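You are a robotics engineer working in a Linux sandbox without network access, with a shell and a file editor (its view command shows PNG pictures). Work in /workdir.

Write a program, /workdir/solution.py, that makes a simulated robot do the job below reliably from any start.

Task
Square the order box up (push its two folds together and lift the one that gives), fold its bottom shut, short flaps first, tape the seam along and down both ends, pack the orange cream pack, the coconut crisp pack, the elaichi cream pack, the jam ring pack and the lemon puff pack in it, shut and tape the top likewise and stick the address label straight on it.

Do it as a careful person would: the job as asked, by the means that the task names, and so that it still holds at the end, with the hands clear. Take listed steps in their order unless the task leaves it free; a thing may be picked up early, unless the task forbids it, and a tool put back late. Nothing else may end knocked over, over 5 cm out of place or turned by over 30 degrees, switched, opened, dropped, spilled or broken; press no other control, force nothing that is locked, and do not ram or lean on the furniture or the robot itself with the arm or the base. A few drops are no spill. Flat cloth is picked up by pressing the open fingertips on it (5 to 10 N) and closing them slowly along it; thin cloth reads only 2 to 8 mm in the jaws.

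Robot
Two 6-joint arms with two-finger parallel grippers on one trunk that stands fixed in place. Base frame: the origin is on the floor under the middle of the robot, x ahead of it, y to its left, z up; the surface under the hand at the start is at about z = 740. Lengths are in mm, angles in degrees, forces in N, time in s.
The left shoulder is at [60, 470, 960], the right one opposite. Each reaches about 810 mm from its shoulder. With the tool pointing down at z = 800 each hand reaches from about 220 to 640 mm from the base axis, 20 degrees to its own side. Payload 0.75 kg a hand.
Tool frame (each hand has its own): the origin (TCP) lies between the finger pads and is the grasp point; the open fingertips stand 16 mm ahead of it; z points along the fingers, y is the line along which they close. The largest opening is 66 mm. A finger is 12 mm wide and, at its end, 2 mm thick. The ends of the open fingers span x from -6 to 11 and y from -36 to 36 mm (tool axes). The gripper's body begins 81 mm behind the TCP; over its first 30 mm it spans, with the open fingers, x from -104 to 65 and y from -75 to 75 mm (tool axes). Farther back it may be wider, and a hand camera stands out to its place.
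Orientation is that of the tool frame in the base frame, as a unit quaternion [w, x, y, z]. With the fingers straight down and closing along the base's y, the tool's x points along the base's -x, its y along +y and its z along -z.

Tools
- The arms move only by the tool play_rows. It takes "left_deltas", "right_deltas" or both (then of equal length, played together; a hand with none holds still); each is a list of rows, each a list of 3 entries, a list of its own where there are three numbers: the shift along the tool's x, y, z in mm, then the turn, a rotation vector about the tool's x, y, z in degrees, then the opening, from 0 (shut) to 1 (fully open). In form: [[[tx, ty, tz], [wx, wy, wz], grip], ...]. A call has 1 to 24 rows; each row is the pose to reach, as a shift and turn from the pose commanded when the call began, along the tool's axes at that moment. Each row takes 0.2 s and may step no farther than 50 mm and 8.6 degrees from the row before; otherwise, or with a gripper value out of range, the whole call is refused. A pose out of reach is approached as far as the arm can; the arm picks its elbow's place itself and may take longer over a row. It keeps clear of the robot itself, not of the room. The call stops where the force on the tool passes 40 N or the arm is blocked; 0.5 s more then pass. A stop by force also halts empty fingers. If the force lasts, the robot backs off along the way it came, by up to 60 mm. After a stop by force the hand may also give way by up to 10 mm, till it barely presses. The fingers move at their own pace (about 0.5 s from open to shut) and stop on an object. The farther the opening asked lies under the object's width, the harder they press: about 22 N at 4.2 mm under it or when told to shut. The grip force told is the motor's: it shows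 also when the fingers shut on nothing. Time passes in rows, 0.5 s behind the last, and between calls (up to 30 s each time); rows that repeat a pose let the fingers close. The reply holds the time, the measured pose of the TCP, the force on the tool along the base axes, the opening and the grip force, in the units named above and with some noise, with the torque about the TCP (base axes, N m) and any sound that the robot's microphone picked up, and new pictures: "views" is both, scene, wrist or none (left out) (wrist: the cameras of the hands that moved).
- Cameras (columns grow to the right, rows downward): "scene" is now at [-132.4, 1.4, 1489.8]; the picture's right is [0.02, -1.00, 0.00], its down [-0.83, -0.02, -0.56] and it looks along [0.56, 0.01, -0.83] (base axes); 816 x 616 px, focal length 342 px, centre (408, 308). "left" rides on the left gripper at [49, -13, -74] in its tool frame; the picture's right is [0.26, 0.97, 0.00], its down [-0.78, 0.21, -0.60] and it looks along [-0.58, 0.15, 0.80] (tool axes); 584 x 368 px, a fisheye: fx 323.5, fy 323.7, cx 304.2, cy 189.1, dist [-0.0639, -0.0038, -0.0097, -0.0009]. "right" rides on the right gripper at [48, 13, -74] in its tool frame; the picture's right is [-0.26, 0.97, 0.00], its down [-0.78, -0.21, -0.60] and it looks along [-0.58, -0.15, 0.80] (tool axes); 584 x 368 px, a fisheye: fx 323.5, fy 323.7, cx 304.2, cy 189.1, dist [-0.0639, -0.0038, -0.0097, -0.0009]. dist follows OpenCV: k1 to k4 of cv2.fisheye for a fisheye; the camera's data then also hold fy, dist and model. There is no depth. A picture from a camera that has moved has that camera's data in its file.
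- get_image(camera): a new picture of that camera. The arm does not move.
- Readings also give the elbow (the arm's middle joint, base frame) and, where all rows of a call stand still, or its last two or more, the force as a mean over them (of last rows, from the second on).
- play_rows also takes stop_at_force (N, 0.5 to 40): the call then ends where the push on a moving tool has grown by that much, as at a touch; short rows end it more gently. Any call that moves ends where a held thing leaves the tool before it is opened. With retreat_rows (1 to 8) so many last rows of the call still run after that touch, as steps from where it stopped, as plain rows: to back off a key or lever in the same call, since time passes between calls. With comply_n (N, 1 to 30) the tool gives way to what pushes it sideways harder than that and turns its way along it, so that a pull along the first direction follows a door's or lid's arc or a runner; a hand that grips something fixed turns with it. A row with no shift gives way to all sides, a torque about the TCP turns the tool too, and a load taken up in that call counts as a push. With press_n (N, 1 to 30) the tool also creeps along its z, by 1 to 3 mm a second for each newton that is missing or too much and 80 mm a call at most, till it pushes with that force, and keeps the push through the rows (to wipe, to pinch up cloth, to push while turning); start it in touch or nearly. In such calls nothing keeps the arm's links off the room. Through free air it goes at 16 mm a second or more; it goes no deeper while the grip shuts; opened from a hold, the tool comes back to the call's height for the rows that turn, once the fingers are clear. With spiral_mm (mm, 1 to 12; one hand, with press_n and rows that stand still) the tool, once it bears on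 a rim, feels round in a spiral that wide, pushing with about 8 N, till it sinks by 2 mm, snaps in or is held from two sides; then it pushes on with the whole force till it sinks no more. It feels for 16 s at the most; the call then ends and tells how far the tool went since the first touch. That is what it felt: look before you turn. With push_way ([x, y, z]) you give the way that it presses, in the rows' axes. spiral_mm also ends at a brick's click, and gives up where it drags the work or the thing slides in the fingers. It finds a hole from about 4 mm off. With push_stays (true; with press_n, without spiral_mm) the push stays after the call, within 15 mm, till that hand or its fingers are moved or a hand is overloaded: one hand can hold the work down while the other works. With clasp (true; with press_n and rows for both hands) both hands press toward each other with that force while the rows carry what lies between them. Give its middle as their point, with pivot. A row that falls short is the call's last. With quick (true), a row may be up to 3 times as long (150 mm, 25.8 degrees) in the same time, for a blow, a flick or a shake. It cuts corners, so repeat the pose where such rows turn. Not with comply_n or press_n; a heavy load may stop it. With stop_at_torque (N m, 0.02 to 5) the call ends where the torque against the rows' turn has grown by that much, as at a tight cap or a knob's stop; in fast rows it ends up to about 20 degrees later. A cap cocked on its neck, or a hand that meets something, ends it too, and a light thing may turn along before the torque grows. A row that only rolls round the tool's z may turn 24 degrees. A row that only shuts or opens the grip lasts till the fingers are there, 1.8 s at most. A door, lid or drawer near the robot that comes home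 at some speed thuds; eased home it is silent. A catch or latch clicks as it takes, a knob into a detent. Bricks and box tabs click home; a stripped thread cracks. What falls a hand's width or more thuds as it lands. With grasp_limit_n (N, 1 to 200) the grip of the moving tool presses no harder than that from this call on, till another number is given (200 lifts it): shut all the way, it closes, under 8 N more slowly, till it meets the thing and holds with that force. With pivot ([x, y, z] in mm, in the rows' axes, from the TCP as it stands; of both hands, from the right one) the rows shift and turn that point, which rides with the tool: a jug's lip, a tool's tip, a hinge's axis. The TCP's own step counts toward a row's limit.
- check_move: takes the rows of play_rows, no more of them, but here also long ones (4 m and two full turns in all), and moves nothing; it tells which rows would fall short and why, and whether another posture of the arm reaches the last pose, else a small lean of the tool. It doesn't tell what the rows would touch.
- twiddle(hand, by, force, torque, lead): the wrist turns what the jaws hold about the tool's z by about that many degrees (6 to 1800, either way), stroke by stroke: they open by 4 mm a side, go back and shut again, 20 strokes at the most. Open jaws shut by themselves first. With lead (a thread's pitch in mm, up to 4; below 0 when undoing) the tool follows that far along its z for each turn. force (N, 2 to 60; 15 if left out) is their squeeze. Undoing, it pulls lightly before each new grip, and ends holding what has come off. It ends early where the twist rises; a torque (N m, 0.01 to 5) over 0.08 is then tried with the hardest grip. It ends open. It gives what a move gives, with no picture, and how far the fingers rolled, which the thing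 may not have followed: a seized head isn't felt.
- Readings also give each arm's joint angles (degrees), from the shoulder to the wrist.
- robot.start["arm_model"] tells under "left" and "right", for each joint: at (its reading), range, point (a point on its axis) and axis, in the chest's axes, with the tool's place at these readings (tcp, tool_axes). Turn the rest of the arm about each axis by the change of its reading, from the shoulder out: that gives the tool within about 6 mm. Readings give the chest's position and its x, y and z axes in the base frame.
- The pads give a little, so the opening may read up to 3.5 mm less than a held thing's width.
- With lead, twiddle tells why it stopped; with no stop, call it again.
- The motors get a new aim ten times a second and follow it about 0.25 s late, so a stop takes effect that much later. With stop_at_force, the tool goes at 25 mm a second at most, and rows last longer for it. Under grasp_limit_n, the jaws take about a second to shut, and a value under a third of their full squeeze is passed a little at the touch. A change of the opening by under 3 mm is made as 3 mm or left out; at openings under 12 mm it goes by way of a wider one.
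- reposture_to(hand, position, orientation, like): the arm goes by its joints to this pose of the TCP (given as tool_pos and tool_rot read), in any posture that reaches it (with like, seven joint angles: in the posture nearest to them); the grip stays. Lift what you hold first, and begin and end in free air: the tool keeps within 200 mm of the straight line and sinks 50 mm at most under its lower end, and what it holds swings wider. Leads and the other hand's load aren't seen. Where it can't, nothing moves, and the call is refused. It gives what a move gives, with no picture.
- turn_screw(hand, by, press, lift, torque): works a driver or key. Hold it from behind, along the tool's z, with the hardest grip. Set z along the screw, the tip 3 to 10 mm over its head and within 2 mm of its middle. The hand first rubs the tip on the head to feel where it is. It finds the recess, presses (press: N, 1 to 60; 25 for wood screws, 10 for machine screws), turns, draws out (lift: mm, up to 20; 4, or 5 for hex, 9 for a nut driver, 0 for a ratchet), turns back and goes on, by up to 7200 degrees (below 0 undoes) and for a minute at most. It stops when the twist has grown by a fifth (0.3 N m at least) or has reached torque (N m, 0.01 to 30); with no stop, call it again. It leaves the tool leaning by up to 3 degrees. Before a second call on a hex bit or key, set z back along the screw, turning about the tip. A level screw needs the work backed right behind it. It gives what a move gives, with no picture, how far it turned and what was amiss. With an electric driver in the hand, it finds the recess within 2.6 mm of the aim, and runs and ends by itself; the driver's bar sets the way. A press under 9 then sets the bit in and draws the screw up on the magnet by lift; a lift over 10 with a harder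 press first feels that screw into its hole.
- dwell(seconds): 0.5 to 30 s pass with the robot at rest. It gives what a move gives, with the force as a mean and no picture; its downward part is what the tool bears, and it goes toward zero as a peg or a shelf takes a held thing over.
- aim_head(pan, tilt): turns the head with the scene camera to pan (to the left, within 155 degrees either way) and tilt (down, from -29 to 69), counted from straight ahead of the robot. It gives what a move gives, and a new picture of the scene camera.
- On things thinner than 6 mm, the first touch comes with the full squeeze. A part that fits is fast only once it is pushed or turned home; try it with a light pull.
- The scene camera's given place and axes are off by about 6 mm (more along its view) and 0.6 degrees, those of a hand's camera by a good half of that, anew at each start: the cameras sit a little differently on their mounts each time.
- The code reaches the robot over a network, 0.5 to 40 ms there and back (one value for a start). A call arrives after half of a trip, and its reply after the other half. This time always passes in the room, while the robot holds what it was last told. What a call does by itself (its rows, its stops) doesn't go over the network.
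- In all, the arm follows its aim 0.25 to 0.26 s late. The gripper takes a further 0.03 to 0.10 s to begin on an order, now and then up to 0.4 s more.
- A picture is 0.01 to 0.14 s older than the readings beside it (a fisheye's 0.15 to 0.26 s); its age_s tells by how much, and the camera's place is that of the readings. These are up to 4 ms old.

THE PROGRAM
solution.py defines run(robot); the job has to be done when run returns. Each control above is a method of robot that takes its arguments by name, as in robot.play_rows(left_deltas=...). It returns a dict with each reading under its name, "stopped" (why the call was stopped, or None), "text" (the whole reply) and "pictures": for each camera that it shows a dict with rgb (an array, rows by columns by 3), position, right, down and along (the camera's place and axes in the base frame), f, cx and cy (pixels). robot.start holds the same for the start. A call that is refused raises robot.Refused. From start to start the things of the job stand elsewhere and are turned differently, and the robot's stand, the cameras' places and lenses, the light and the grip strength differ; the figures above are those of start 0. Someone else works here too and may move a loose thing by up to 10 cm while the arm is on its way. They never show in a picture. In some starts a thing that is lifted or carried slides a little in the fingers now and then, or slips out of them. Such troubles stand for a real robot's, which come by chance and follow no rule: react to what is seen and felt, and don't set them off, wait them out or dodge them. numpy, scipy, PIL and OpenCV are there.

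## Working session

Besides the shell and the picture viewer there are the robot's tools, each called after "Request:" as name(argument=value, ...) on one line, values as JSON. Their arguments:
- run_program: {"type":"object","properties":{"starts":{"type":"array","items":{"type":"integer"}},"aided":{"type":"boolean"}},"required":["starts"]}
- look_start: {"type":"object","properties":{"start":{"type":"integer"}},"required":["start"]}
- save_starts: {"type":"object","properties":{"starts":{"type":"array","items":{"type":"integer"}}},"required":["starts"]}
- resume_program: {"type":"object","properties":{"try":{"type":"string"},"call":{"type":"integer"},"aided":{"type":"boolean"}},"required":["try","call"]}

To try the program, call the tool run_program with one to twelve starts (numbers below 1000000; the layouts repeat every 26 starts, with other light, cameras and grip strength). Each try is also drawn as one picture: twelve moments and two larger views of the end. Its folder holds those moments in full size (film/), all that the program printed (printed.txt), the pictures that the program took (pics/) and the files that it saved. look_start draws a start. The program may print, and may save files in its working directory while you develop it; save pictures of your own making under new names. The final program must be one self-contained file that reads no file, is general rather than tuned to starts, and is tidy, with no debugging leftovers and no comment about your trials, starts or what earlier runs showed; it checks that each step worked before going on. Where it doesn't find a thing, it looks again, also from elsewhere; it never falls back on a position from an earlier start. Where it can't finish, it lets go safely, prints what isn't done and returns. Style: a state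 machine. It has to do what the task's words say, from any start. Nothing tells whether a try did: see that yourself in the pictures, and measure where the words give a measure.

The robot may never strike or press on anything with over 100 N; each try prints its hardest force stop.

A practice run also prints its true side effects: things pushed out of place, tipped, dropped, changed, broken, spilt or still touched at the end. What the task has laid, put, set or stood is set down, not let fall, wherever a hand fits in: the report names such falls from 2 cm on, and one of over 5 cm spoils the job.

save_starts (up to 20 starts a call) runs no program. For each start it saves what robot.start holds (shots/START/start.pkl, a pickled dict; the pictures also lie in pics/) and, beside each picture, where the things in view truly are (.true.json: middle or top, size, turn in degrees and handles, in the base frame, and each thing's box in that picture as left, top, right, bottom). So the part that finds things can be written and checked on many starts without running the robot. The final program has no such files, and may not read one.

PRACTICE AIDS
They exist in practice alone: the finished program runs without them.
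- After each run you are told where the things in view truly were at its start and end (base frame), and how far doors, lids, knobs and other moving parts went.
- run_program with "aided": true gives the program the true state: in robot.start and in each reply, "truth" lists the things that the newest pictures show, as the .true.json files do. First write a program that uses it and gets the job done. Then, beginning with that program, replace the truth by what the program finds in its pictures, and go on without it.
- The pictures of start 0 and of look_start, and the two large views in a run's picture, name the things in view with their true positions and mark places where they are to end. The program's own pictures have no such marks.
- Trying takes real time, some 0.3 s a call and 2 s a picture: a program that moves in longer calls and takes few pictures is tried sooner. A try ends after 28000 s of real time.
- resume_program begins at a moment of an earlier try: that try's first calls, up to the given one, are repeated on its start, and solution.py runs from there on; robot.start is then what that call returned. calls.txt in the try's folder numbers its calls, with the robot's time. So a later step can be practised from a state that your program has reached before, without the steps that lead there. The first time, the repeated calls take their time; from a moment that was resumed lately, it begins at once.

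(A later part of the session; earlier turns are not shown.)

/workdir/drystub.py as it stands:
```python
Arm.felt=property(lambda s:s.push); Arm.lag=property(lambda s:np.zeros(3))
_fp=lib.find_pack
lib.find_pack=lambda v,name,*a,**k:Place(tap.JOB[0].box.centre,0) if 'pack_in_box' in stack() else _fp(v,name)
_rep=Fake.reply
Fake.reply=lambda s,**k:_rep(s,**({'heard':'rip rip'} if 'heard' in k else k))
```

```bash
cd /workdir && cat src/d_paths.py src/e_box.py
```

```text
# ------------------------------------------------------- ways through free air

class Block:
    """A box-shaped piece of the room that the arms keep out of."""

    def __init__(self, centre, size, axes=np.eye(3)):
        self.centre, self.half, self.axes = np.asarray(centre, float), np.asarray(size, float) / 2, axes

    @property
    def corners(self):
        return self.centre + (lattice(*[(-1, 1)] * 3) * self.half) @ self.axes.T

    def distance(self, points):
        over = np.abs((points - self.centre) @ self.axes) - self.half
        return np.linalg.norm(np.maximum(over, 0), axis=-1) + np.minimum(over.max(-1), 0)


FURNITURE = [Block((600, 0, TABLE - 200), (2000, 2000, 400)), Block((-330, 0, 433), (1000, 1400, 800)),
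             Block((-170, 0, 1200), (200, 200, 800))]


def lattice(xs, ys, zs):
    return np.stack(np.meshgrid(xs, ys, zs), -1).reshape(-1, 3).astype(float)


PALM = np.vstack([lattice((-22, 22), np.linspace(-76, 76, 7), (-97, -71)), lattice((40, 62), (-24, 24), (-90, -70)),
                  lattice((-42, 20), (-35, 0, 35), (-120, -150, -175, -200)),
                  *(lattice([x], (-23, 23), [z]) for x, z in ((-100, -92), (-117, -117), (-80, -135), (-70, -100)))])
FINGER = vec((-4, 1, 17), (8, 1, 17), (-11, 10, 0), (11, 10, 0), (-19, 20, -25), (16, 20, -25), (-27, 25, -48),
             (27, 25, -48), (-19, 5, -25), (16, 5, -25))


def outline(arm, q):
    """Balls (centres and radii) that cover an arm and what it carries."""
    p, R, joints, _ = chain(arm.shoulder, q)
    finger = FINGER + Y * arm.grip * 33
    hand = p + np.vstack([PALM, finger, finger * (1, -1, 1), arm.carried]) @ R.T
    links = np.vstack([np.linspace(joints[1], joints[2], 7), np.linspace(joints[2], joints[3], 9)])
    return np.vstack([hand, links]), np.repeat((0.0, 40.0), (len(hand), len(links)))


def clearance(body, arm, q):
    """How far an arm at these joint angles stays from the room and from the other arm."""
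    points, radii = outline(arm, q)
    other = body.left if arm is body.right else body.right
    others, other_radii = outline(other, other.goal_q)
    room = min((block.distance(points) - radii).min() for block in FURNITURE + list(body.blocks.values()))
    return min(room, (cdist(points, others) - radii[:, None] - other_radii).min() - 10)


def joint_gap(one, other):
    return np.abs((other - one) * (3, 3, 2, 1, 1, 0.6)).sum(-1)


def leg_is_free(body, arm, one, other):
    """Whether the straight way between two nodes (joint angles, margin) keeps its distance and spares what is carried."""
    count = int(joint_gap(one[0], other[0]) / 7) + 2
    strain = max(MOST_TORQUE, *(arm.torque(q)[1] + 0.1 for q, _ in (one, other)))
    for i in sorted(range(count), key=lambda i: -(i & -i)):
        q = one[0] + (other[0] - one[0]) * i / count
        margin = min(30, one[1] + 3 * i, other[1] + 3 * (count - i))
        if (clearance(body, arm, q) < margin or (chain(arm.shoulder, q)[1] @ arm.underside)[2] > 0.55
                or arm.torque(q)[1] > strain):
            return False
    return True


def find_way(body, arm, goal):
    """Joint angles to pass through on a free way to the goal: two trees of ways grow towards each other."""
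    def node(q):
        return q, min(30, clearance(body, arm, q) - 3)

    def nearest(tree, q):
        return min(tree, key=lambda way: joint_gap(way[-1][0], q))

    def shortened(way):
        last = next(i for i in range(len(way) - 1, 0, -1) if i == 1 or leg_is_free(body, arm, way[0], way[i]))
        return [way[last][0]] + (shortened(way[last:]) if last < len(way) - 1 else [])

    random, ends = np.random.default_rng(0), [node(arm.goal_q), node(goal)]
    if leg_is_free(body, arm, *ends):
        return [goal]
    trees = [[[end]] for end in ends]
    for attempt in range(3000):
        own, other = trees[attempt % 2], trees[1 - attempt % 2]
        q = goal + (arm.goal_q - goal) * random.uniform(0, 1, 2).repeat(3)
        q[:3] += (REST[arm.name][:3] - q[:3]) * random.uniform(0, 1)
        q = q + random.normal(0, 1, 6) * (15, 12, 12, 25, 25, 25) * min(2, attempt / 30)
        way = nearest(own, q)
        new = node(way[-1][0] + (q - way[-1][0]) * min(1, random.uniform(30, 200) / joint_gap(way[-1][0], q)))
        if joint_room(new[0]) < 8 or abs(new[0][4]) < 10 or new[1] < min(30, way[-1][1] + 5) or arm.torque(new[0])[1] > MOST_TORQUE:
            continue
        if leg_is_free(body, arm, way[-1], new):
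            own.append(way + [new])
            rest = nearest(other, new[0])
            if leg_is_free(body, arm, new, rest[-1]):
                way = own[-1] + rest[::-1]
                return shortened(way[::-1] if attempt % 2 else way)
    raise Trouble(f'the {arm.name} arm finds no free way')


def travel(body, arm, goal):
    """Takes an arm to these joint angles without touching anything."""
    for end in find_way(body, arm, goal):
        start = arm.goal_q
        count = int(np.abs((end - start) / (40, 30, 30, 50, 40, 70)).max()) + 1
        for q in np.linspace(start, end, count + 1)[1:]:
            body.swing(arm, q)


def carry(body, arm, goal):
    """The same along a straight line where there is room for that, which keeps a load low and over the table."""
    if all(clearance(body, arm, q) > 8 and joint_room(q) > 3 for q in arm.line_to(goal, 12)):
        body.glide(arm, goal, int(joint_gap(arm.goal_q, goal) / 60) + 1)
    else:
        travel(body, arm, goal)


def posture_for(arm, route, margin=4):
    """Joint angles for the first pose of a route from which the arm can follow all of it with most room."""
    rated = []
    for first in postures(arm.shoulder, *route[0][:2]):
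        q, room = first, joint_room(first)
        for (p0, R0, *_), (p1, R1, *_) in zip(route, route[1:]):
            twist = turn_of(R0.T @ R1)
            count = int(max(np.linalg.norm(p1 - p0) / 30, np.linalg.norm(twist) / 6)) + 1
            for k in np.linspace(0, 1, count + 1)[1:]:
                found = postures(arm.shoulder, p0 + (p1 - p0) * k, R0 @ turn(twist * k))
                new = min(found, key=lambda near: np.abs(near - q).sum(), default=q + 90)
                room = min(room, joint_room(new), abs(new[4]) - 4, 2 * (22 - np.abs(new - q).max()))
                q = new
        if room > margin:
            rated.append((min(room, 20) - np.abs(first - arm.goal_q).sum() / 100, first))
    if not rated:
        raise Trouble(f'the {arm.name} arm has no posture for {np.round(route[0][0])}')
    return max(rated, key=lambda item: item[0])[1]


def reach(body, arm, route):
    """Takes an arm to the first pose of a route, in a posture that can follow the rest of it."""
    travel(body, arm, posture_for(arm, route))


def peek(body, arm, target, way, distance):
    """A picture of a place from this distance with a hand's camera, looking this way or, if that is too far, more outwards."""
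    along, down = unit(vec(-0.58, 0.15 * arm.side, 0.8)), unit(vec(-0.78, 0.21 * arm.side, -0.6))
    outwards = unit((target - arm.shoulder) * (1, 1, 0))
    if arm.grip < 0.7:
        body.grip(arm, 0.9, wait=1)
    for sight in (unit(unit(way) + outwards * more) for more in (0, 0.3, 0.6, 1)):
        options = []
        for up in (Z, -Z, X, -X, Y, -Y):
            if abs(up @ sight) < 0.9:
                R = frame(sight, up) @ frame(along, down).T
                p = target - sight * distance - R @ vec(48.5, -13 * arm.side, -74)
                options += [q for q in postures(arm.shoulder, p, R) if joint_room(q) > 6 and clearance(body, arm, q) > 25]
        if options:
            travel(body, arm, min(options, key=lambda q: np.abs(q - arm.q).sum()))
            return body.look(arm)
    raise Trouble(f'the {arm.name} arm cannot look at {np.round(target)}')


# ------------------------------------------------------------ seeing the box

UPRIGHT, LYING, BOTTOM_UP = 0, 90, 180
OPEN, SHUT = (0, 0, 0, 0), (90, 90, 90, 90)
FLAP = 91.0


@dataclass(frozen=True)
class Box:
    """The order box. Its axes are its length, front to back, and bottom to top.

    Walls and flaps are listed as front, left, back, right; a flap is open at 0 and shut at 90 degrees."""
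    x: float
    y: float
    yaw: float
    roll: float = LYING
    shear: float = 90.0
    bottom: tuple = OPEN
    top: tuple = OPEN

    @cached_property
    def axes(self):
        return turn(Z * self.yaw) @ turn(X * self.roll)

    @cached_property
    def panels(self):
        """The four corners of each wall and each flap, with the box resting on the table."""
        side = vec(-cosd(self.shear), sind(self.shear), 0) * 180
        folds = [vec(-130, -90, 0), vec(130, -90, 0), vec(130, -90, 0) + side, vec(-130, -90, 0) + side]
        walls, flaps = [], []
        for i in range(4):
            out = np.cross(unit(folds[(i + 1) % 4] - folds[i]), Z)
            a, b = folds[i] + 2 * out, folds[(i + 1) % 4] + 2 * out
            half = Z * (49 if i % 2 else 53)
            walls.append([a - half, b - half, b + half, a + half])
            for up, angle in ((-1, self.bottom[i]), (1, self.top[i])):
                reach = FLAP * (Z * up * cosd(angle) - out * sind(angle))
                flaps.append([a + up * half, a + up * half + reach, b + up * half + reach, b + up * half])
        corners = np.array(walls + flaps) @ self.axes.T
        return corners + vec(self.x, self.y, TABLE + 2 * (self.roll != BOTTOM_UP) - corners[..., 2].min())

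    @property
    def centre(self):
        return self.panels[0].mean(0) + 92 * self.axes[:, 1]

    @property
    def level_axes(self):
        """The directions along and across the box on the table."""
        return turn(Z * self.yaw).T[:2]

    @property
    def end(self):
        """Which end is up."""
        return 'bottom' if self.roll == BOTTOM_UP else 'top'

    @property
    def flaps(self):
        """The angles of the upper flaps."""
        return getattr(self, self.end)

    @property
    def lid(self):
        """The middle of the upper face."""
        return self.centre + Z * (180 * sind(self.shear) - 87 if self.roll == LYING else 55)

    @property
    def block(self):
        axes = turn(Z * self.yaw)
        corners = self.panels.reshape(-1, 3) @ axes
        return Block(axes @ (corners.min(0) + corners.max(0)) / 2, np.ptp(corners, axis=0) + 4, axes)

    @property
    def ajar(self):
        """The shapes of the box when its long flaps have sprung back, or one of them was missed."""
        return [replace(self, **{self.end: (front, 88, back, 88)}) for front, back in ((50, 50), (0, 50), (50, 0))]

    @property
    def site(self):
        return self.x, self.y, self.yaw

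    def at(self, site, part=1.0):
        """The box after this part of the way to a site (x, y, yaw)."""
        return replace(self, x=self.x + (site[0] - self.x) * part, y=self.y + (site[1] - self.y) * part,
                       yaw=self.yaw + (site[2] - self.yaw) * part)

    def is_at(self, site, mm, degrees):
        return np.hypot(self.x - site[0], self.y - site[1]) < mm and abs(self.yaw - site[2]) < degrees

    def hides(self, eye, points):
        """Which points lie behind the card as seen from the eye."""
        origin = self.panels[:, 0]
        sides = self.panels[:, [1, 3]] - origin[:, None]
        sizes = np.linalg.norm(sides, axis=2)
        normal = np.cross(sides[:, 0], sides[:, 1]) / sizes.prod(1)[:, None]
        rays = points - eye
        depth = ((origin - eye) * normal).sum(1) / (rays @ normal.T + 1e-9)
        hits = np.einsum('npk,psk->nps', eye + depth[..., None] * rays[:, None] - origin, sides) / sizes
        behind = np.abs(np.einsum('npk,pk->np', points[:, None] - origin, normal)) > 3
        return (behind & (depth < 1) & (depth > 0) & ((hits > 1) & (hits < sizes - 1)).all(2)).any(1)

    def edges(self, eye, pitch=10.0):
        """The ends of short pieces of the edges and creases that can be seen from the eye."""
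        pieces = []
        for corners in self.panels:
            for a, b in zip(corners[:3], corners[1:]):
                marks = np.linspace(a, b, int(np.linalg.norm(b - a) / pitch) + 1)
                pieces.append(np.stack([marks[:-1], marks[1:]], 1))
        pieces = np.concatenate(pieces)
        return pieces[~self.hides(eye, pieces.mean(1))]

    def with_flap(self, i, angle):
        return replace(self, **{self.end: (*self.flaps[:i], angle, *self.flaps[i + 1:])})


def chroma(view):
    """Log brightness, warmth (red over blue) and redness (red over green) of each pixel."""
    log = np.log(view.rgb.astype(np.float32) + 4)
    return log.mean(2), log[..., 0] - log[..., 2], log[..., 0] - log[..., 1]


class EdgeMap:
    """How clearly a picture shows an edge or a thin line, at each pixel and in each of 16 directions."""

    def __init__(self, view):
        self.view = view
        bright, warm, _ = chroma(view)
        rows, columns = np.mgrid[-10:11, -10:11].astype(np.float32)
        fine = []
        for angle in np.arange(16) * 180 / 16:
            along, across = columns * cosd(angle) + rows * sind(angle), rows * cosd(angle) - columns * sind(angle)
            bell = np.exp(-along ** 2 / 32 - across ** 2 / 2.4)
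            step, line = bell * across, bell * (across ** 2 - (bell * across ** 2).sum() / bell.sum())
            energy = np.sqrt(sum((weight * cv2.filter2D(channel, -1, kernel / np.abs(kernel).sum())) ** 2
                                 for channel, kernel, weight in ((bright, step, 1), (bright, line, 1.3), (warm, step, 2))))
            strength = energy / (energy + 0.04)
            fine.append(strength - cv2.GaussianBlur(strength, (0, 0), 4))
        self.fine = np.array(fine)
        self.wide = np.array([cv2.GaussianBlur(cv2.dilate(layer, np.ones((3, 3))), (0, 0), 1.2) for layer in fine])

    def outline(self, box, pitch=10.0):
        """A box's visible pieces of edge, and the pixels that each stands for; overlapping ones share them."""
        pieces = box.edges(self.view.p, pitch)
        ends = self.view.pixel(pieces)
        run, middle = ends[:, 1] - ends[:, 0], ends.mean(1)
        length = np.linalg.norm(run, axis=1) + 1e-6
        way, apart = run / length[:, None], middle[None] - middle[:, None]
        along = np.abs((apart * way[:, None]).sum(2))
        across = apart[..., 0] * way[:, None, 1] - apart[..., 1] * way[:, None, 0]
        overlap = np.clip((length + length[:, None]) / 2 - along, 0, np.minimum(length, length[:, None]))
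        shared = (overlap * np.exp(-across ** 2 / 8) * (way @ way.T) ** 16).sum(1)
        return pieces, length ** 2 / shared

    def strength(self, pieces, maps):
        ends = self.view.pixel(pieces)
        run, middle = ends[..., 1, :] - ends[..., 0, :], ends.mean(-2)
        layer = np.rint(np.arctan2(run[..., 1], run[..., 0]) * 16 / np.pi) % 16
        return map_coordinates(maps, [layer, middle[..., 1], middle[..., 0]], order=1)

    def rate(self, box):
        pieces, weights = self.outline(box)
        return (self.strength(pieces, self.fine) - 0.06) @ weights

    def clarity(self, box):
        pieces, weights = self.outline(box)
        return self.strength(pieces, self.fine) @ weights / weights.sum()

    def settle(self, box, reach=4.0):
        """Shifts and turns a box till its edges lie on those of the picture."""
        (pieces, weights), middle = self.outline(box), vec(box.x, box.y, 0)
        steps, best = lattice(*[(-1, 0, 1)] * 3) * (1, 1, 0.4), np.zeros(3)
        while reach > 0.2:
            tries = best + steps * reach
            turns = Rotation.from_rotvec(tries[:, 2:] * Z, degrees=True).as_matrix()
            moved = np.einsum('tij,nej->tnei', turns, pieces - middle) + (middle + tries * (1, 1, 0))[:, None, None]
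            pick = (self.strength(moved, self.fine) @ weights).argmax()
            best, reach = tries[pick], reach * (0.5 if pick == 13 else 0.95)
        return replace(box, x=box.x + best[0], y=box.y + best[1], yaw=box.yaw + best[2])

    def search(self, box, reach, swing):
        """The best place for a box of this shape within a reach (mm) and a swing (degrees) of where it is given."""
        shifts = lattice(*[np.arange(-reach, reach + 1, 8)] * 2, [0])
        found = []
        for yaw in box.yaw + np.arange(-swing, swing + 1, 3):
            pieces, weights = self.outline(replace(box, yaw=yaw), 30)
            scores = (self.strength(pieces + shifts[:, None, None], self.wide) - 0.1) @ weights
            found += [(scores[i], box.x + shifts[i, 0], box.y + shifts[i, 1], yaw) for i in scores.argsort()[-2:]]
        return max((self.settle(replace(box, x=x, y=y, yaw=yaw)) for _, x, y, yaw in sorted(found)[-5:]), key=self.rate)

    def fit_flaps(self, box, which, angles):
        for i in which:
            box = max((box.with_flap(i, angle) for angle in angles), key=self.rate)
        return box

    def fit_shear(self, box, angles):
        return max((replace(box, shear=angle) for angle in angles), key=self.rate)
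```

```bash
cd /workdir && cat tap.py dry2.py mk.sh o.sh c.sh
```

```text
"""development tap around the robot: log, pictures, truth, snapshots"""
import os,sys,pickle,builtins,time
os.environ.setdefault('OMP_NUM_THREADS','1')
from lib import *
np.set_printoptions(precision=1,suppress=True,linewidth=220)
_out=[None]
def say(*a):
    builtins.print(*a,file=_out[0] or sys.stdout,flush=True)
class Tap:
    def __init__(s,robot,n=0):
        _out[0]=open('out.txt','w'); s.robot=robot; s.Refused=robot.Refused; s.start=robot.start; s.n=n; s.truth={}; s.now={}; s.log=open('log.pkl','wb'); s.take('start',{},robot.start)
    def take(s,name,k,r):
        if r.get('truth'): s.now={t['name'].replace('order box ',''):t for t in r['truth']}; s.truth.update(s.now)
        for c,d in (r.get('pictures') or {}).items():
            os.makedirs('p',exist_ok=True); cv2.imwrite(f'p/{s.n:03d}_{c}.png',d['rgb'][...,::-1])
        s.reply=r; s.t=r.get('time',getattr(s,'t',0) if 't' in s.__dict__ else 0)
        rr={a:b for a,b in r.items() if a not in('pictures','text')}; rr['pictures']={c:{a:b for a,b in d.items() if a!='rgb'} for c,d in (r.get('pictures') or {}).items()}
        pickle.dump(dict(n=s.n,name=name,k=k,r=rr),s.log); s.log.flush()
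    def __getattr__(s,name):
        def f(**k):
            try: r=getattr(s.robot,name)(**k)
            except s.Refused as e: say('REFUSED',name,e,I(k.get('like',[]))); raise
            s.n+=1; s.take(name,k,r); return r
        return f
def readlog(run):
    f=open(f'/workdir/runs/{run}/log.pkl','rb'); L=[]
    while True:
        try: L.append(pickle.load(f))
        except EOFError: return L
SHOWQ=[False]
def I(v): return '('+' '.join(str(int(round(x))) for x in v)+')'
def armstr(a):
    p,R=a.pose; return f'{a.name[0].upper()}{I(p)} lag{I(a.lag)} push{I(a.felt)} F{I(a.force)} o{a.opening:.0f}'+(f' q{I(a.q)}' if SHOWQ[0] else '')
def extra(r):
    return {k:v for k,v in r.items() if k not in('text','pictures','truth','time','stopped','taken','arm_model') and not k.startswith(('left_','right_','chest','head')) and 'joints allow' not in k and 'stops so' not in k} or ''
VERB=[True]
_calls=[None]
def note(*a):
    if _calls[0] is None: _calls[0]=open('calls.log','w')
    builtins.print(*a,file=_calls[0],flush=True)
def where():
    import traceback
    return '/'.join(f'{t.name}:{t.lineno}' for t in traceback.extract_stack() if t.filename.endswith('lib.py') and t.name not in('run','move','go','both','_play','call','travel','reach','swing','<listcomp>','grip'))[-70:]
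JOB=[None]
def tbox(job):
    try:
        b,e=truth_box(job.body.robot.now,job.box); return (bs(b) if b else '')+(f' e{e:.0f}' if 5<e<99 else '')+(f" tilt{job.body.robot.now['order box']['tilt']:.0f}" if 'order box' in job.body.robot.now and b and b.roll==90 else '')
    except Exception as x: return 'box?'
def tthing(job,key):
    for n,t in job.body.robot.now.items():
        if key in n and 'tray' not in n and 'feeder' not in n: return f"{I(t.get('centre') or t.get('middle') or t.get('top'))} yaw{t.get('yaw',0):.1f} tilt{t.get('tilt',0):.0f}"
    return '?'
def troller(job):
    """the true roller in the true box's frame (along, across, over the lid)"""
    try:
        T=job.body.robot.now; g=[t for n,t in T.items() if 'gun' in n][0]; b=truth_box(T,job.box)[0]; c=np.array(g['centre']); h=np.array(g['handles'][0])
        A=job.right.pose[1]@gun_in_hand(*job.gun_seat)[1]; want=unit(h-c); have=A@unit(vec(-93,-17.5,0)); A=turn(np.degrees(np.cross(have,want)))@A
        return 'TR'+I((c+A@ROLLER-b.lid)@turn(Z*b.yaw))+f' box({b.x:.0f} {b.y:.0f} {b.yaw:.0f})'
    except Exception as x: return 'TR?'
def tseat(job):
    try:
        g=[t for n,t in job.body.robot.now.items() if 'gun' in n][0]; c=np.array(g['centre']); h=np.array(g['handles'][0]); p,R=job.right.pose; A=R@gun_in_hand(35,0,0,0)[1]
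        for _ in range(3): A=turn(np.degrees(np.cross(A@unit(vec(-93,-17.5,0)),unit(h-c))))@A
        u=(R.T@A)[:,0]; return I([np.degrees(np.arctan2(u[2],-u[0])),*(A.T@(c-p)-GUN_GRASP)])+f'tw{np.degrees(np.arcsin(u[1])):.0f}'
    except Exception: return '?'
def save_job(job,state):
    t=job.body.robot; e=job.__dict__.pop('edges',None); job.body.robot=None; os.makedirs('snap',exist_ok=True)
    pickle.dump((job,state),open(f'snap/{t.n}.pkl','wb')); job.body.robot=t; job.edges=e
class Halt(BaseException): pass
UNTIL=[None]; MAXTROUBLE=[99]
STATES=[]
def _wrap():
    import lib,functools
    play,swing,look=Body._play,Body.swing,Body.look
    def _play(s,plans):
        try: play(s,plans)
        finally: note(s.robot.n,where(),' | '.join(armstr(a) for a in plans),(s.robot.reply['stopped'] or '')[:90],extra(s.robot.reply),(troller(JOB[0]) if JOB[0].right.holds=='gun' else tbox(JOB[0])) if JOB[0] and s.robot.now else '')
    def _swing(s,arm,q,*a,**k):
        try: swing(s,arm,q,*a,**k)
        finally: note(s.robot.n,where(),'swing',arm.name[0].upper()+I(arm.pose[0]),'q'+I(arm.q),(s.robot.reply['stopped'] or '')[:90],extra(s.robot.reply))
    def _look(s,arm=None):
        v=look(s,arm); v.n=s.robot.n; d={k:x for k,x in v.__dict__.items() if k not in('rgb','arm')}; d['name']=arm.name if arm else 'scene'; d['truth']=s.robot.now
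        os.makedirs('p',exist_ok=True)
        if JOB[0]: d['box']=JOB[0].box
        pickle.dump(d,open(f'p/{v.n:03d}_{d["name"]}.pkl','wb')); note(v.n,where(),'look',d['name'])
        return v
    Body._play,Body.swing,Body.look=_play,_swing,_look
    lib.print=lambda *a:(say('  !!',JOB[0].body.robot.n,*a),builtins.print(*a))
    def after(name,text):
        f=getattr(Job,name)
        @functools.wraps(f)
        def g(s,*a,**k):
            r=f(s,*a,**k); say('   ',s.body.robot.n,name,text(s,r,*a)); return r
        setattr(Job,name,g)
    fp=lib.fit_place
    def fit_place(view,shape,place,*a):
        r=fp(view,shape,place,*a)
        if JOB[0] and getattr(view,'arm',None) and not DRY[0]: say('     ',JOB[0].body.robot.n,'fit',shape[0][0],I(r[0].p),f'{r[0].yaw:.0f} share {r[1]:.2f} off',I((r[0].p-place.p)@place.axes))
        return r
    lib.fit_place=fit_place
    after('see_box',lambda s,r,*a:f'{bs(s.box)} c{s.edges.clarity(s.box):.2f} T{tbox(s)}' if not DRY[0] else '')
    after('come_to_long_flap',lambda s,r,*a:f'{bs(s.box)} T{tbox(s)}')
    after('see_shear',lambda s,r,*a:f'{bs(s.box)}')
    after('see_gun',lambda s,r:f'{I(s.gun.p)} {s.gun.yaw:.1f} T{tthing(s,"gun")}')
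    after('see_pack',lambda s,r,n:f'{n} {I(r.p)} {r.yaw:.1f} T{tthing(s,n)}')
    after('see_gun_in_hand',lambda s,r:f'seat{s.gun_seat} T{tseat(s)} {I((s.right.pose[0]+s.right.pose[1]@s.right.contact-s.box.lid)@turn(Z*s.box.yaw))} {troller(s)}')
    after('gun_sag',lambda s,r,*a:f'{r:.0f} T{tseat(s)}')
    after('see_roller',lambda s,r:f'seat{s.gun_seat} T{tseat(s)} {I((s.right.pose[0]+s.right.pose[1]@s.right.contact-s.box.lid)@turn(Z*s.box.yaw))} {troller(s)}')
    after('roll_tape',lambda s,r,*a:f'{I(a[-1])} {r} rips {s.body.heard.count("rip")} {s.body.heard.count("snap")*"SNAP"} {armstr(s.right)} {troller(s)}')
    for name in Job.STATES if hasattr(Job,'STATES') else [n for n,f in vars(Job).items() if callable(f) and f.__code__.co_firstlineno>=Job.survey.__code__.co_firstlineno and f.__code__.co_argcount==1 and ('return self.' in __import__('inspect').getsource(f) or n=='return_gun') and not n.startswith('see_')]:
        def make(f,name):
            @functools.wraps(f)
            def g(s):
                key=(name,len(s.to_do)); s.tries[key]-=1; save_job(s,name); s.tries[key]+=1
                say(f'== {s.body.robot.n} {name} try{s.attempt} t={s.body.robot.t:.0f} real={time.time()-T0:.0f}',tbox(s) if s.body.robot.now else '')
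                if UNTIL[0] and UNTIL[0](s,name): raise Halt
                try: return f(s)
                except Trouble as e:
                    import traceback
                    say('  !! at','/'.join(f'{t.name}:{t.lineno}' for t in traceback.extract_tb(e.__traceback__) if t.filename.endswith('lib.py')))
                    MAXTROUBLE[0]-=1
                    if MAXTROUBLE[0]<0: say('  !!',s.body.robot.n,e); raise Halt
                    raise
            return g
        setattr(Job,name,make(getattr(Job,name),name)); STATES.append(name)
DRY=[False]; T0=time.time()
_wrap()
def dev(robot,run=None,n=0,until=None,troubles=99,state=None,before=None):
    """runs the job, from a snapshot if one is named"""
    if run:
        job,name=pickle.load(open(f'/workdir/runs/{run}/snap/{n}.pkl','rb')); job.body.robot=Tap(robot,n)
    else: job,name=Job(Tap(robot)),None
    if not hasattr(job,'bare'): job.bare=[up_first_end, onto_seam, along_seam, down_last_end]
    JOB[0]=job; MAXTROUBLE[0]=troubles
    UNTIL[0]=(lambda s,name:name==until) if isinstance(until,str) else until
    name=state or name
    try:
        if before: before(job)
        job.run(name and getattr(job,name))
    except Halt:
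        say('HALT',job.body.robot.n)
        if not DRY[0]: job.body.look()
    except Exception:
        import traceback; say(traceback.format_exc()[-1500:])
    say('END',job.body.robot.n,f't={job.body.robot.t:.0f} real={time.time()-T0:.0f}')
    return job
def loadview(f):
    f=f[:-4] if f[-4]=='.' else f
    v=View.__new__(View); v.__dict__.update(pickle.load(open(f+'.pkl','rb'))); v.rgb=cv2.imread(f+'.png')[...,::-1].copy(); v.arm=None; return v
def angles(b):
    T=b.robot.now
    say('   ANG',' '.join(f"{''.join(w[0] for w in n.split())}={t['now']:.3g}" for n,t in sorted(T.items()) if 'now' in t),'| box',*[T.get('order box',{}).get(k) for k in('centre','yaw','tilt')])
def tell(b,*names):
    for n,t in b.robot.now.items():
        if any(k in n for k in names): say('   T',n,{k:v for k,v in t.items() if k not in('name','box','moves','shut_open')})
def save(f,im): cv2.imwrite(f,np.ascontiguousarray(im[...,::-1]))
def tip(p,R,g=None,f=None): return (p-TIP*R[:,2],R,g,f)
def lookpose(arm,target,direction,dist,up=Z):
    s=-arm.side; cam=vec(48.5,13*s,-74); al=unit([-0.58,-0.15*s,0.8]); dn=unit([-0.78,-0.21*s,-0.6])
    R=frame(direction,up)@frame(al,dn).T
    return np.array(target)-unit(direction)*dist-R@cam,R
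def best(arm,p,R):
    qs=[q for q in postures(arm.shoulder,p,R) if joint_room(q)>4]
    if not qs: raise Trouble(f'no posture {p}')
    return max(qs,key=lambda q:q[4])
def ortho(v,o,ex,ey,xr,yr,s=2.0,grid=20):
    xs=np.arange(xr[0],xr[1],1/s); ys=np.arange(yr[0],yr[1],1/s)
    u=v.pixel(o+xs[None,:,None]*ex+ys[:,None,None]*ey).astype(np.float32); im=cv2.remap(v.rgb,u[...,0],u[...,1],cv2.INTER_CUBIC)
    if grid:
        gx=range(int(np.ceil(xr[0]/grid))*grid,int(xr[1]),grid); gy=range(int(np.ceil(yr[0]/grid))*grid,int(yr[1]),grid)
        for x in gx:
            for y in gy: cv2.circle(im,(int((x-xr[0])*s),int((y-yr[0])*s)),1,(0,255,255),-1)
            if x%(2*grid)==0: cv2.putText(im,str(x),(int((x-xr[0])*s)-8,10),0,0.35,(0,255,255),1)
        for y in gy:
            if y%(2*grid)==0: cv2.putText(im,str(y),(0,int((y-yr[0])*s)+4),0,0.35,(0,255,255),1)
    return im
FRONT=[1]
def true_box(b,T=None):
    """centre and axes (length, width, height) of the squared box from the truth"""
    T=T or b.robot.now; P=[];Q=[]
    S={'front':vec(0,-1,0),'back':vec(0,1,0),'left':vec(1,0,0),'right':vec(-1,0,0)}
    for n,t in T.items():
        w=n.split(); c=t.get('centre') or t.get('middle')
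        if n=='order box': w=['front','wall']
        if w[0] not in S or c is None: continue
        s=S[w[0]]; long=s[1]!=0; p=s*(92 if long else 132)
        if w[-1]=='flap':
            a=t['now']; u=Z*(1 if w[1]=='top' else -1); p=s*(90 if long else 130)+u*(53 if long else 49)+46*(u*cosd(a)-s*sind(a))+2*(s*cosd(a)+u*sind(a))
        P.append(p); Q.append(c)
        if n=='order box' and len([m for m in T if 'wall' in m or 'flap' in m])<4 and abs(c[2]-795)<20 and t['tilt']<5:
            u=turn(Z*t['yaw'])[:,0]*FRONT[0]; P+=[p+X*100,p-X*100,p+Z*50]; Q+=[np.array(c)+u*100,np.array(c)-u*100,np.array(c)+Z*50]
    P=np.array(P); Q=np.array(Q,float); u,_,vt=np.linalg.svd((Q-Q.mean(0)).T@(P-P.mean(0))); R=u@np.diag([1,1,np.linalg.det(u@vt)])@vt
    p=Q.mean(0)-R@P.mean(0); return p,R,np.abs(P@R.T+p-Q).max()
def boxstr(b):
    T=b.robot.now
    try: p,R,e=true_box(b); s=f'box{I(p)} l{heading(R[:,0]):.0f}/{np.degrees(np.arcsin(R[2,0])):.0f} w/{np.degrees(np.arcsin(R[2,1])):.0f} h/{np.degrees(np.arcsin(R[2,2])):.0f} e{e:.0f}'
    except Exception as x: s='box?'
    return s+' '+' '.join(f"{''.join(w[0] for w in n.split())}={t['now']:.0f}" for n,t in sorted(T.items()) if 'now' in t and (abs(t['now'])>1.5) and n!='back wall')
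def show(b,t='',*arms): say(b.robot.n,t,*[armstr(a) for a in arms],boxstr(b))
def truth_box(T,old=None):
    """Box record from a truth dict"""
    T={n.replace('order box ',''):t for n,t in T.items()}; N=('front','left','back','right')
    sh=[T[k]['now'] if k!='back wall' else 180-T[k]['now'] for k in('left wall','right wall','back wall') if k in T]
    fl={e:tuple(T.get(f'{n} {e} flap',{}).get('now',getattr(old,e)[i] if old else 0) for i,n in enumerate(N)) for e in('bottom','top')}
    sh=sh[0] if sh else (old.shear if old else 90); best=None
    for roll in(0,90,180,270):
        m=Box(0,0,0,roll,sh,**fl); P=[];Q=[]
        for i,n in enumerate(N):
            for k,j in((f'{n} wall' if i else 'order box',i),(f'{n} bottom flap',4+2*i),(f'{n} top flap',5+2*i)):
                if k in T: P.append(m.panels[j].mean(0)); Q.append(T[k].get('centre') or T[k]['middle'])
        if len(P)<2: return None,99
        P=np.array(P); Q=np.array(Q,float); a=(P-P.mean(0))[:,:2]@[1,1j]; c=(Q-Q.mean(0))[:,:2]@[1,1j]; yaw=np.degrees(np.angle((c*a.conj()).sum()))
        R=turn(Z*yaw); t=Q.mean(0)-R@P.mean(0); e=np.abs(P@R.T+t*(1,1,0)-Q).max()
        if best is None or e<best[1]: best=(replace(m,x=t[0],y=t[1],yaw=yaw),e)
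    return best
def bs(b): return f'[{b.x:.1f} {b.y:.1f} yaw{b.yaw:.1f} r{b.roll} s{b.shear:.0f} b{I(b.bottom)} t{I(b.top)}]' if b else 'None'
def draw_box(v,box,s=3,col=(0,255,255)):
    u=v.pixel(box.panels.reshape(-1,3)); a=np.maximum(u.min(0).astype(int)-15,0); c=u.max(0).astype(int)+15
    im=cv2.resize(v.rgb[a[1]:c[1],a[0]:c[0]],None,fx=s,fy=s,interpolation=cv2.INTER_CUBIC)
    for p in (v.pixel(box.edges(v.p).mean(1))-a+.5)*s-.5: cv2.circle(im,tuple(np.rint(p).astype(int).tolist()),1,col,-1)
    return im
def sheet(ims,cols,h,f='/workdir/tmp/m.png',names=None):
    ims=[cv2.resize(i,(int(i.shape[1]*h/i.shape[0]),h),interpolation=cv2.INTER_AREA) for i in ims]; w=max(i.shape[1] for i in ims); out=np.zeros((h*((len(ims)-1)//cols+1),w*cols,3),np.uint8)
    for k,i in enumerate(ims):
        out[k//cols*h:k//cols*h+h,k%cols*w:k%cols*w+i.shape[1]]=i
        if names: cv2.putText(out,str(names[k]),(k%cols*w+2,k//cols*h+12),0,.45,(255,255,0),1)
    save(f,out)
def view010(s):
    L=readlog(f'010_start{s}'); e=[e for e in L if e['n']==2][0]['r']; d=dict(e['pictures']['scene']); d['rgb']=cv2.imread(f'/workdir/runs/010_start{s}/p/002_scene.png')[...,::-1].copy()
    v=View(d); v.truth={t['name']:t for t in e['truth']}; return v
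def view010(s):
    d=pickle.load(open(f'/workdir/runs/010_start{s}/p/002_scene.pkl','rb')); d['rgb']=cv2.imread(f'/workdir/runs/010_start{s}/p/002_scene.png')[...,::-1].copy()
    v=View(d); v.arm=None; v.truth={t['name']:t for t in pickle.load(open(f'/workdir/runs/010_start{s}/log.pkl','rb'))[-1]['r']['truth']}; return v
def tgun(job):
    for n,t in job.body.robot.now.items():
        if 'gun' in n: return f"T{I(t['centre'])} h{I(t['handles'][0])} yaw{heading(np.subtract(t['centre'],t['handles'][0])):.0f} tilt{t.get('tilt')}"
    return 'T?'
def _wrap2():
    import lib
    ff=lib.fit_fallen_gun; lib._ff=ff
    def g(views,spot):
        p,R=ff(views,spot)
        if JOB[0]: say('   ',JOB[0].body.robot.n,'fallen gun',I(p),'h',I(p+R@HANDLE),f'yaw{heading(R[:,0]):.0f} tilt{np.degrees(np.arccos(R[2,2])):.0f}',tgun(JOB[0]))
        return p,R
    gp=Job.come_to_gun
    def gp2(s,*a):
        h=gp(s,*a); say('    pinch',h and (I(h.spot),h.side,h.slant,h.tilt,I(s.right.goal_q))); return h
    Job.come_to_gun=gp2
    lib.fit_fallen_gun=g
    fg=lib.find_gun
    def h(view,*a):
        r=fg(view,*a); say('   ',JOB[0].body.robot.n,'find_gun',r and f'{I(r.p)} {r.yaw:.0f}',tgun(JOB[0])) if JOB[0] and not DRY[0] else 0; return r
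    lib.find_gun=h
    fl=lib.find_label
    def k(view,*a):
        r=fl(view,*a); say('   ',JOB[0].body.robot.n,'find_label',r and f'{I(r.p)} {r.yaw:.1f}','T'+tthing(JOB[0],'label')) if JOB[0] and not DRY[0] else 0; return r
    lib.find_label=k
    bs_=Job.see_pack_closely
    def m(s,what,*a):
        r=bs_(s,what,*a); say('   ',s.body.robot.n,'closely',what,I(r.p),f'{r.yaw:.0f}','T'+tthing(s,what)); return r
    Job.see_pack_closely=m
_wrap2()
def inject(robot,chance,limit=1):
    """dev only: lets the held thing fall now and then. chance: {(holds, name in stack): probability a call}"""
    import traceback
    rnd=np.random.default_rng(int(os.getcwd().split('/')[-1].replace('_start',''))); left={k:limit for k in chance}
    swing,play=Body.swing,Body._play
    def due(arm):
        K=[t.name for t in traceback.extract_stack()]
        for k,p in chance.items():
            if arm.holds==k[0] and k[1] in K and left[k] and arm.opening>(12 if k[0]=='gun' else 39) and rnd.uniform()<p: left[k]-=1; return True
    def drop(s,arm):
        g=arm.grip; rows=[[[0,0,0],[0,0,0],v] for v in (min(1,(arm.opening+6)/66),)*3+(g,)*4]
        s.call('play_rows',**{arm.name+'_deltas':rows}); say('  !! DROP',s.robot.n,arm.holds,I(arm.pose[0]),where()); raise Trouble('dropped on purpose')
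    def _swing(s,arm,q,*a,**k):
        if due(arm): swing(s,arm,arm.goal_q+(q-arm.goal_q)*rnd.uniform(.1,1)); drop(s,arm)
        swing(s,arm,q,*a,**k)
    def _play(s,plans):
        arm=next(iter(plans))
        if len(plans)==1 and arm.holds=='pack' and due(arm): play(s,{arm:plans[arm][:1+rnd.integers(len(plans[arm]))]}); drop(s,arm)
        play(s,plans)
    Body.swing,Body._play=_swing,_play
    return rnd,left
"""kinematic dry run of the whole job with stubbed vision: python dry2.py start [noise seed]"""
import sys,os,json,traceback; sys.path.insert(0,'/workdir')
from tap import *
import tap,lib
tap.DRY[0]=True
S=int(sys.argv[1]); NOISE=float(sys.argv[2]) if len(sys.argv)>2 else 0; rnd=np.random.default_rng(int(sys.argv[3]) if len(sys.argv)>3 else S)
st=pickle.load(open(f'/workdir/shots/{S}/start.pkl','rb'))
import glob
T={}
for f in glob.glob(f'/workdir/shots/{S}/**/*.true.json',recursive=True):
    j=json.load(open(f)); j=j if isinstance(j,list) else j.get('things',j)
    T.update({t['name']:t for t in j})
def cen(t): return np.array(t.get('centre') or t.get('middle') or t.get('top'),float)
def stack(): return [t.name for t in traceback.extract_stack()]
class Fake:
    class Refused(Exception): pass
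    def __init__(s):
        s.r={k:v for k,v in st.items() if k!='pictures'}; s.r['stopped']=None; s.start=dict(s.r); s.t=0
        s.arms={n:Arm(n,s.start) for n in('left','right')}; s.aim={n:a.aim for n,a in s.arms.items()}; s.q={n:a.motors for n,a in s.arms.items()}; s.low={}; s.w={'left':0,'right':0}
    def check(s):
        b=tap.JOB[0].body; P={a.name:outline(a,s.q[a.name]) for a in b.arms}
        A=np.vstack([p for p,_ in P.values()]); r=np.concatenate([r for _,r in P.values()])
        vals=[('hands',(cdist(P['left'][0],P['right'][0])-P['left'][1][:,None]-P['right'][1]).min()),('table',(A[:,2]-r).min()-740),('stand',(FURNITURE[1].distance(A)-r).min()),('pitch',min(abs(q[4]) for q in s.q.values())),('room',min(joint_room(q) for q in s.q.values())),('torqueL',-abs(b.left.torque(s.q['left'])[1])*10),('torque',-abs(b.right.torque(s.q['right'])[1])*10)]
        vals+=[(k,(bl.distance(A)-r).min()) for k,bl in b.blocks.items() if k in('feeder','leaflet')]
        st_=[n for n in stack() if n in STATES][-1:]
        for k,v in vals:
            k=(k,)+tuple(st_)
            if v<s.low.get(k,(1e9,))[0]: s.low[k]=(round(float(v)),where(),[I(chain(a.shoulder,s.q[a.name])[0]) for a in b.arms])
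    def put(s,name,p,R,near):
        a=getattr(tap.JOB[0],name); qs=postures(a.shoulder,p,R)
        if not qs: say('OUT OF REACH',name,I(p),where()); return
        q=min(qs,key=lambda q:np.abs(q-near).sum()); s.q[name]=q
        q=q+SAG+SAG_PER_NM*a.torque(q); p,R=chain(a.shoulder,q)[:2]
        s.r[name+'_joint angles']=np.insert(q*a.signs,2,0).tolist(); s.r[name+'_tool_pos']=p.tolist(); s.r[name+'_tool_rot']=to_quat(R)
    def reply(s,**k): s.r['time']=s.t; return dict(s.r,**k)
    def play_rows(s,**k):
        Q={}; K=stack()
        for name in s.arms:
            rows=k.get(name+'_deltas')
            if not rows: continue
            p0,R0=s.aim[name]; last=(p0,R0); n=len(rows)
            for t,w,g in rows:
                p,R=p0+R0@t,R0@turn(w); d=turn_of(last[1].T@R)
                if np.linalg.norm(p-last[0])>50 or np.linalg.norm(d)>8.6: raise s.Refused(f'step {np.linalg.norm(p-last[0]):.0f} mm {np.linalg.norm(d):.1f} deg')
                last=(p,R); s.put(name,p,R,s.q[name]); Q.setdefault(name,[]).append(s.q[name])
            s.aim[name]=last
            w=22 if 'take_gun' in K else 46 if 'take_pack' in K else 3 if 'carry_box' in K else s.w[name]
            s.w[name]=w if 66*g<w else 0; s.r[name+'_opening']=max(66*g,s.w[name])
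        for i in range(0,n,2):
            for name in Q: s.q[name]=Q[name][i]
            s.check()
        s.t+=n*.2+.5; return s.reply(heard='rip') if 'roll_tape' in K else s.reply()
    def reposture_to(s,hand,position,orientation,like):
        s.aim[hand]=(np.array(position),from_quat(orientation)); s.put(hand,*s.aim[hand],np.array(like)[[0,1,3,4,5,6]]*s.arms[hand].signs); s.t+=3; s.check(); return s.reply()
    def dwell(s,seconds): s.t+=seconds; return s.reply()
    def aim_head(s,**k): return s.reply()
    def get_image(s,camera):
        return s.reply(pictures={camera:dict(rgb=np.zeros((4,4,3),np.uint8),position=[0,0,1500],right=[0,-1,0],down=[-1,0,0],along=[0,0,-1],f=330,cx=292,cy=184)})
def thing(k): return next(t for n,t in T.items() if n==k)
moved=[None]
class E:
    def __init__(s,v): s.view=v
    def search(s,box,*a):
        job=tap.JOB[0]; K=stack()
        if 'survey' in K:
            t=thing('order box'); return replace(box,x=cen(t)[0],y=cen(t)[1],yaw=t['yaw']%180)
        key=(box.roll,box.shear,box.bottom,box.top,round(box.x),round(box.y))
        if 'approach' not in K and box is job.box and key!=moved[0]:
            box=replace(box,x=box.x+rnd.uniform(-1,1)*8*NOISE,y=box.y+rnd.uniform(-1,1)*8*NOISE,yaw=box.yaw+rnd.uniform(-1,1)*3*NOISE)
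            moved[0]=(box.roll,box.shear,box.bottom,box.top,round(box.x),round(box.y))
        return box
    def rate(s,b): j=tap.JOB[0].box; return -abs(b.roll-j.roll)-abs(b.shear-j.shear)
    def clarity(s,b): return .2
    def settle(s,b): return b
    def fit_flaps(s,b,*a): return b
    def fit_shear(s,b,a): return b
lib.EdgeMap=E
lib.white_balance=lambda v:np.ones(3); lib.calibrate=lambda *a:None
def _fl(v,*a):
    j=tap.JOB[0]
    if len(a)>2: return Place(j.box.lid+j.box.level_axes[1]*-46+rnd.uniform(-10,10,3)*(1,1,0),j.box.yaw+2)
    return None if j.right.holds=='label' else Place(cen(thing('address label'))*(1,1,0)+Z*LABEL_LEVEL,wrap(thing('address label')['yaw'],90))
lib.find_label=_fl
g=dict(centre=[rnd.uniform(409,474),rnd.uniform(-343,-290),769],yaw=rnd.uniform(-25,25))
T.setdefault('order box',dict(centre=[476,193,742],yaw=-80))
lib.find_gun=lambda v:tap.JOB[0].gun or Place(cen(g)*(1,1,0)+Z*GUN_LEVEL,g['yaw'])
lib.find_pack=lambda v,name,*a:Place(cen(thing(name))*(1,1,0)+Z*PACK_LEVEL,thing(name)['yaw'])
lib.fit_place=lambda v,sh,p,*a:(p,.9); lib.taped=lambda v,s,a:np.ones(len(s),bool)
class Sil:
    def __init__(s,*a): pass
    def fit(s,pose,steps): return np.zeros(len(steps)),.9
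lib.Silhouette=Sil; lib.find_roller=lambda v,p:np.array([rnd.uniform(-2,6),rnd.uniform(0,20)])
if os.path.exists('/workdir/drystub.py'): exec(open('/workdir/drystub.py').read())
os.makedirs(f'/workdir/tmp/dry{S}',exist_ok=True); os.chdir(f'/workdir/tmp/dry{S}')
f=Fake(); job=dev(f,troubles=int(os.environ.get('TR',0)))
out=open('out.txt').read().splitlines()
print('\n'.join(l[:200] for l in out if not l.startswith('    ') or os.environ.get('V') or 'File' in l) if not os.environ.get('Q') else '\n'.join(l[:200] for l in out if '!!' in l or 'END' in l or 'Error' in l or 'OUT OF' in l))
lim=dict(hands=15,table=0,stand=15,pitch=6,room=4,torque=-100,torqueL=-100,feeder=8,leaflet=15)
for k,v in f.low.items():
    if v[0]<lim[k[0]]: print('LOW',k,v)
#!/bin/bash
# mk.sh "args of dev()" -> writes the dev solution.py
./build.sh; printf 'import sys; sys.path.insert(0,"/workdir")\nfrom tap import *\n%b\ndef run(robot): dev(robot,%s)\n' "$2" "$1" > /workdir/solution.py
#!/bin/bash
# o.sh [run]: the dev log of a run
D=${1:+$(ls -d /workdir/runs/$1* | tail -1)}; D=${D:-$(ls -d /workdir/runs/* | tail -1)}; ln -sfn $D /workdir/last; echo $D; cut -c1-${W:-200} $D/out.txt | sed -E 's/ b\(0 0 0 0\)//g; s/ t\(0 0 0 0\)//g; s/ b\(90 90 90 90\)/ B/g; s/ t\(90 90 90 90\)/ T/g; s/ lag\([^)]*\)//g; s/ F\([^)]*\)//g' | tail -${N:-70}
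#!/bin/bash
# c.sh from to: the call log of the last run
awk -v a=$1 -v b=$2 '$1>=a && $1<=b' /workdir/last/calls.log | grep -v "${X:- swing }" | sed -E 's/ b\(0 0 0 0\)//g; s/ t\(0 0 0 0\)//g; s/ b\(90 90 90 90\)/ B/g; s/ t\(90 90 90 90\)/ T/g; s/ F\([^)]*\)//g; s/^([0-9]+) [^ ]*\/([a-z_]+:[0-9]+) /\1 \2 /' | cut -c1-${W:-230}
```

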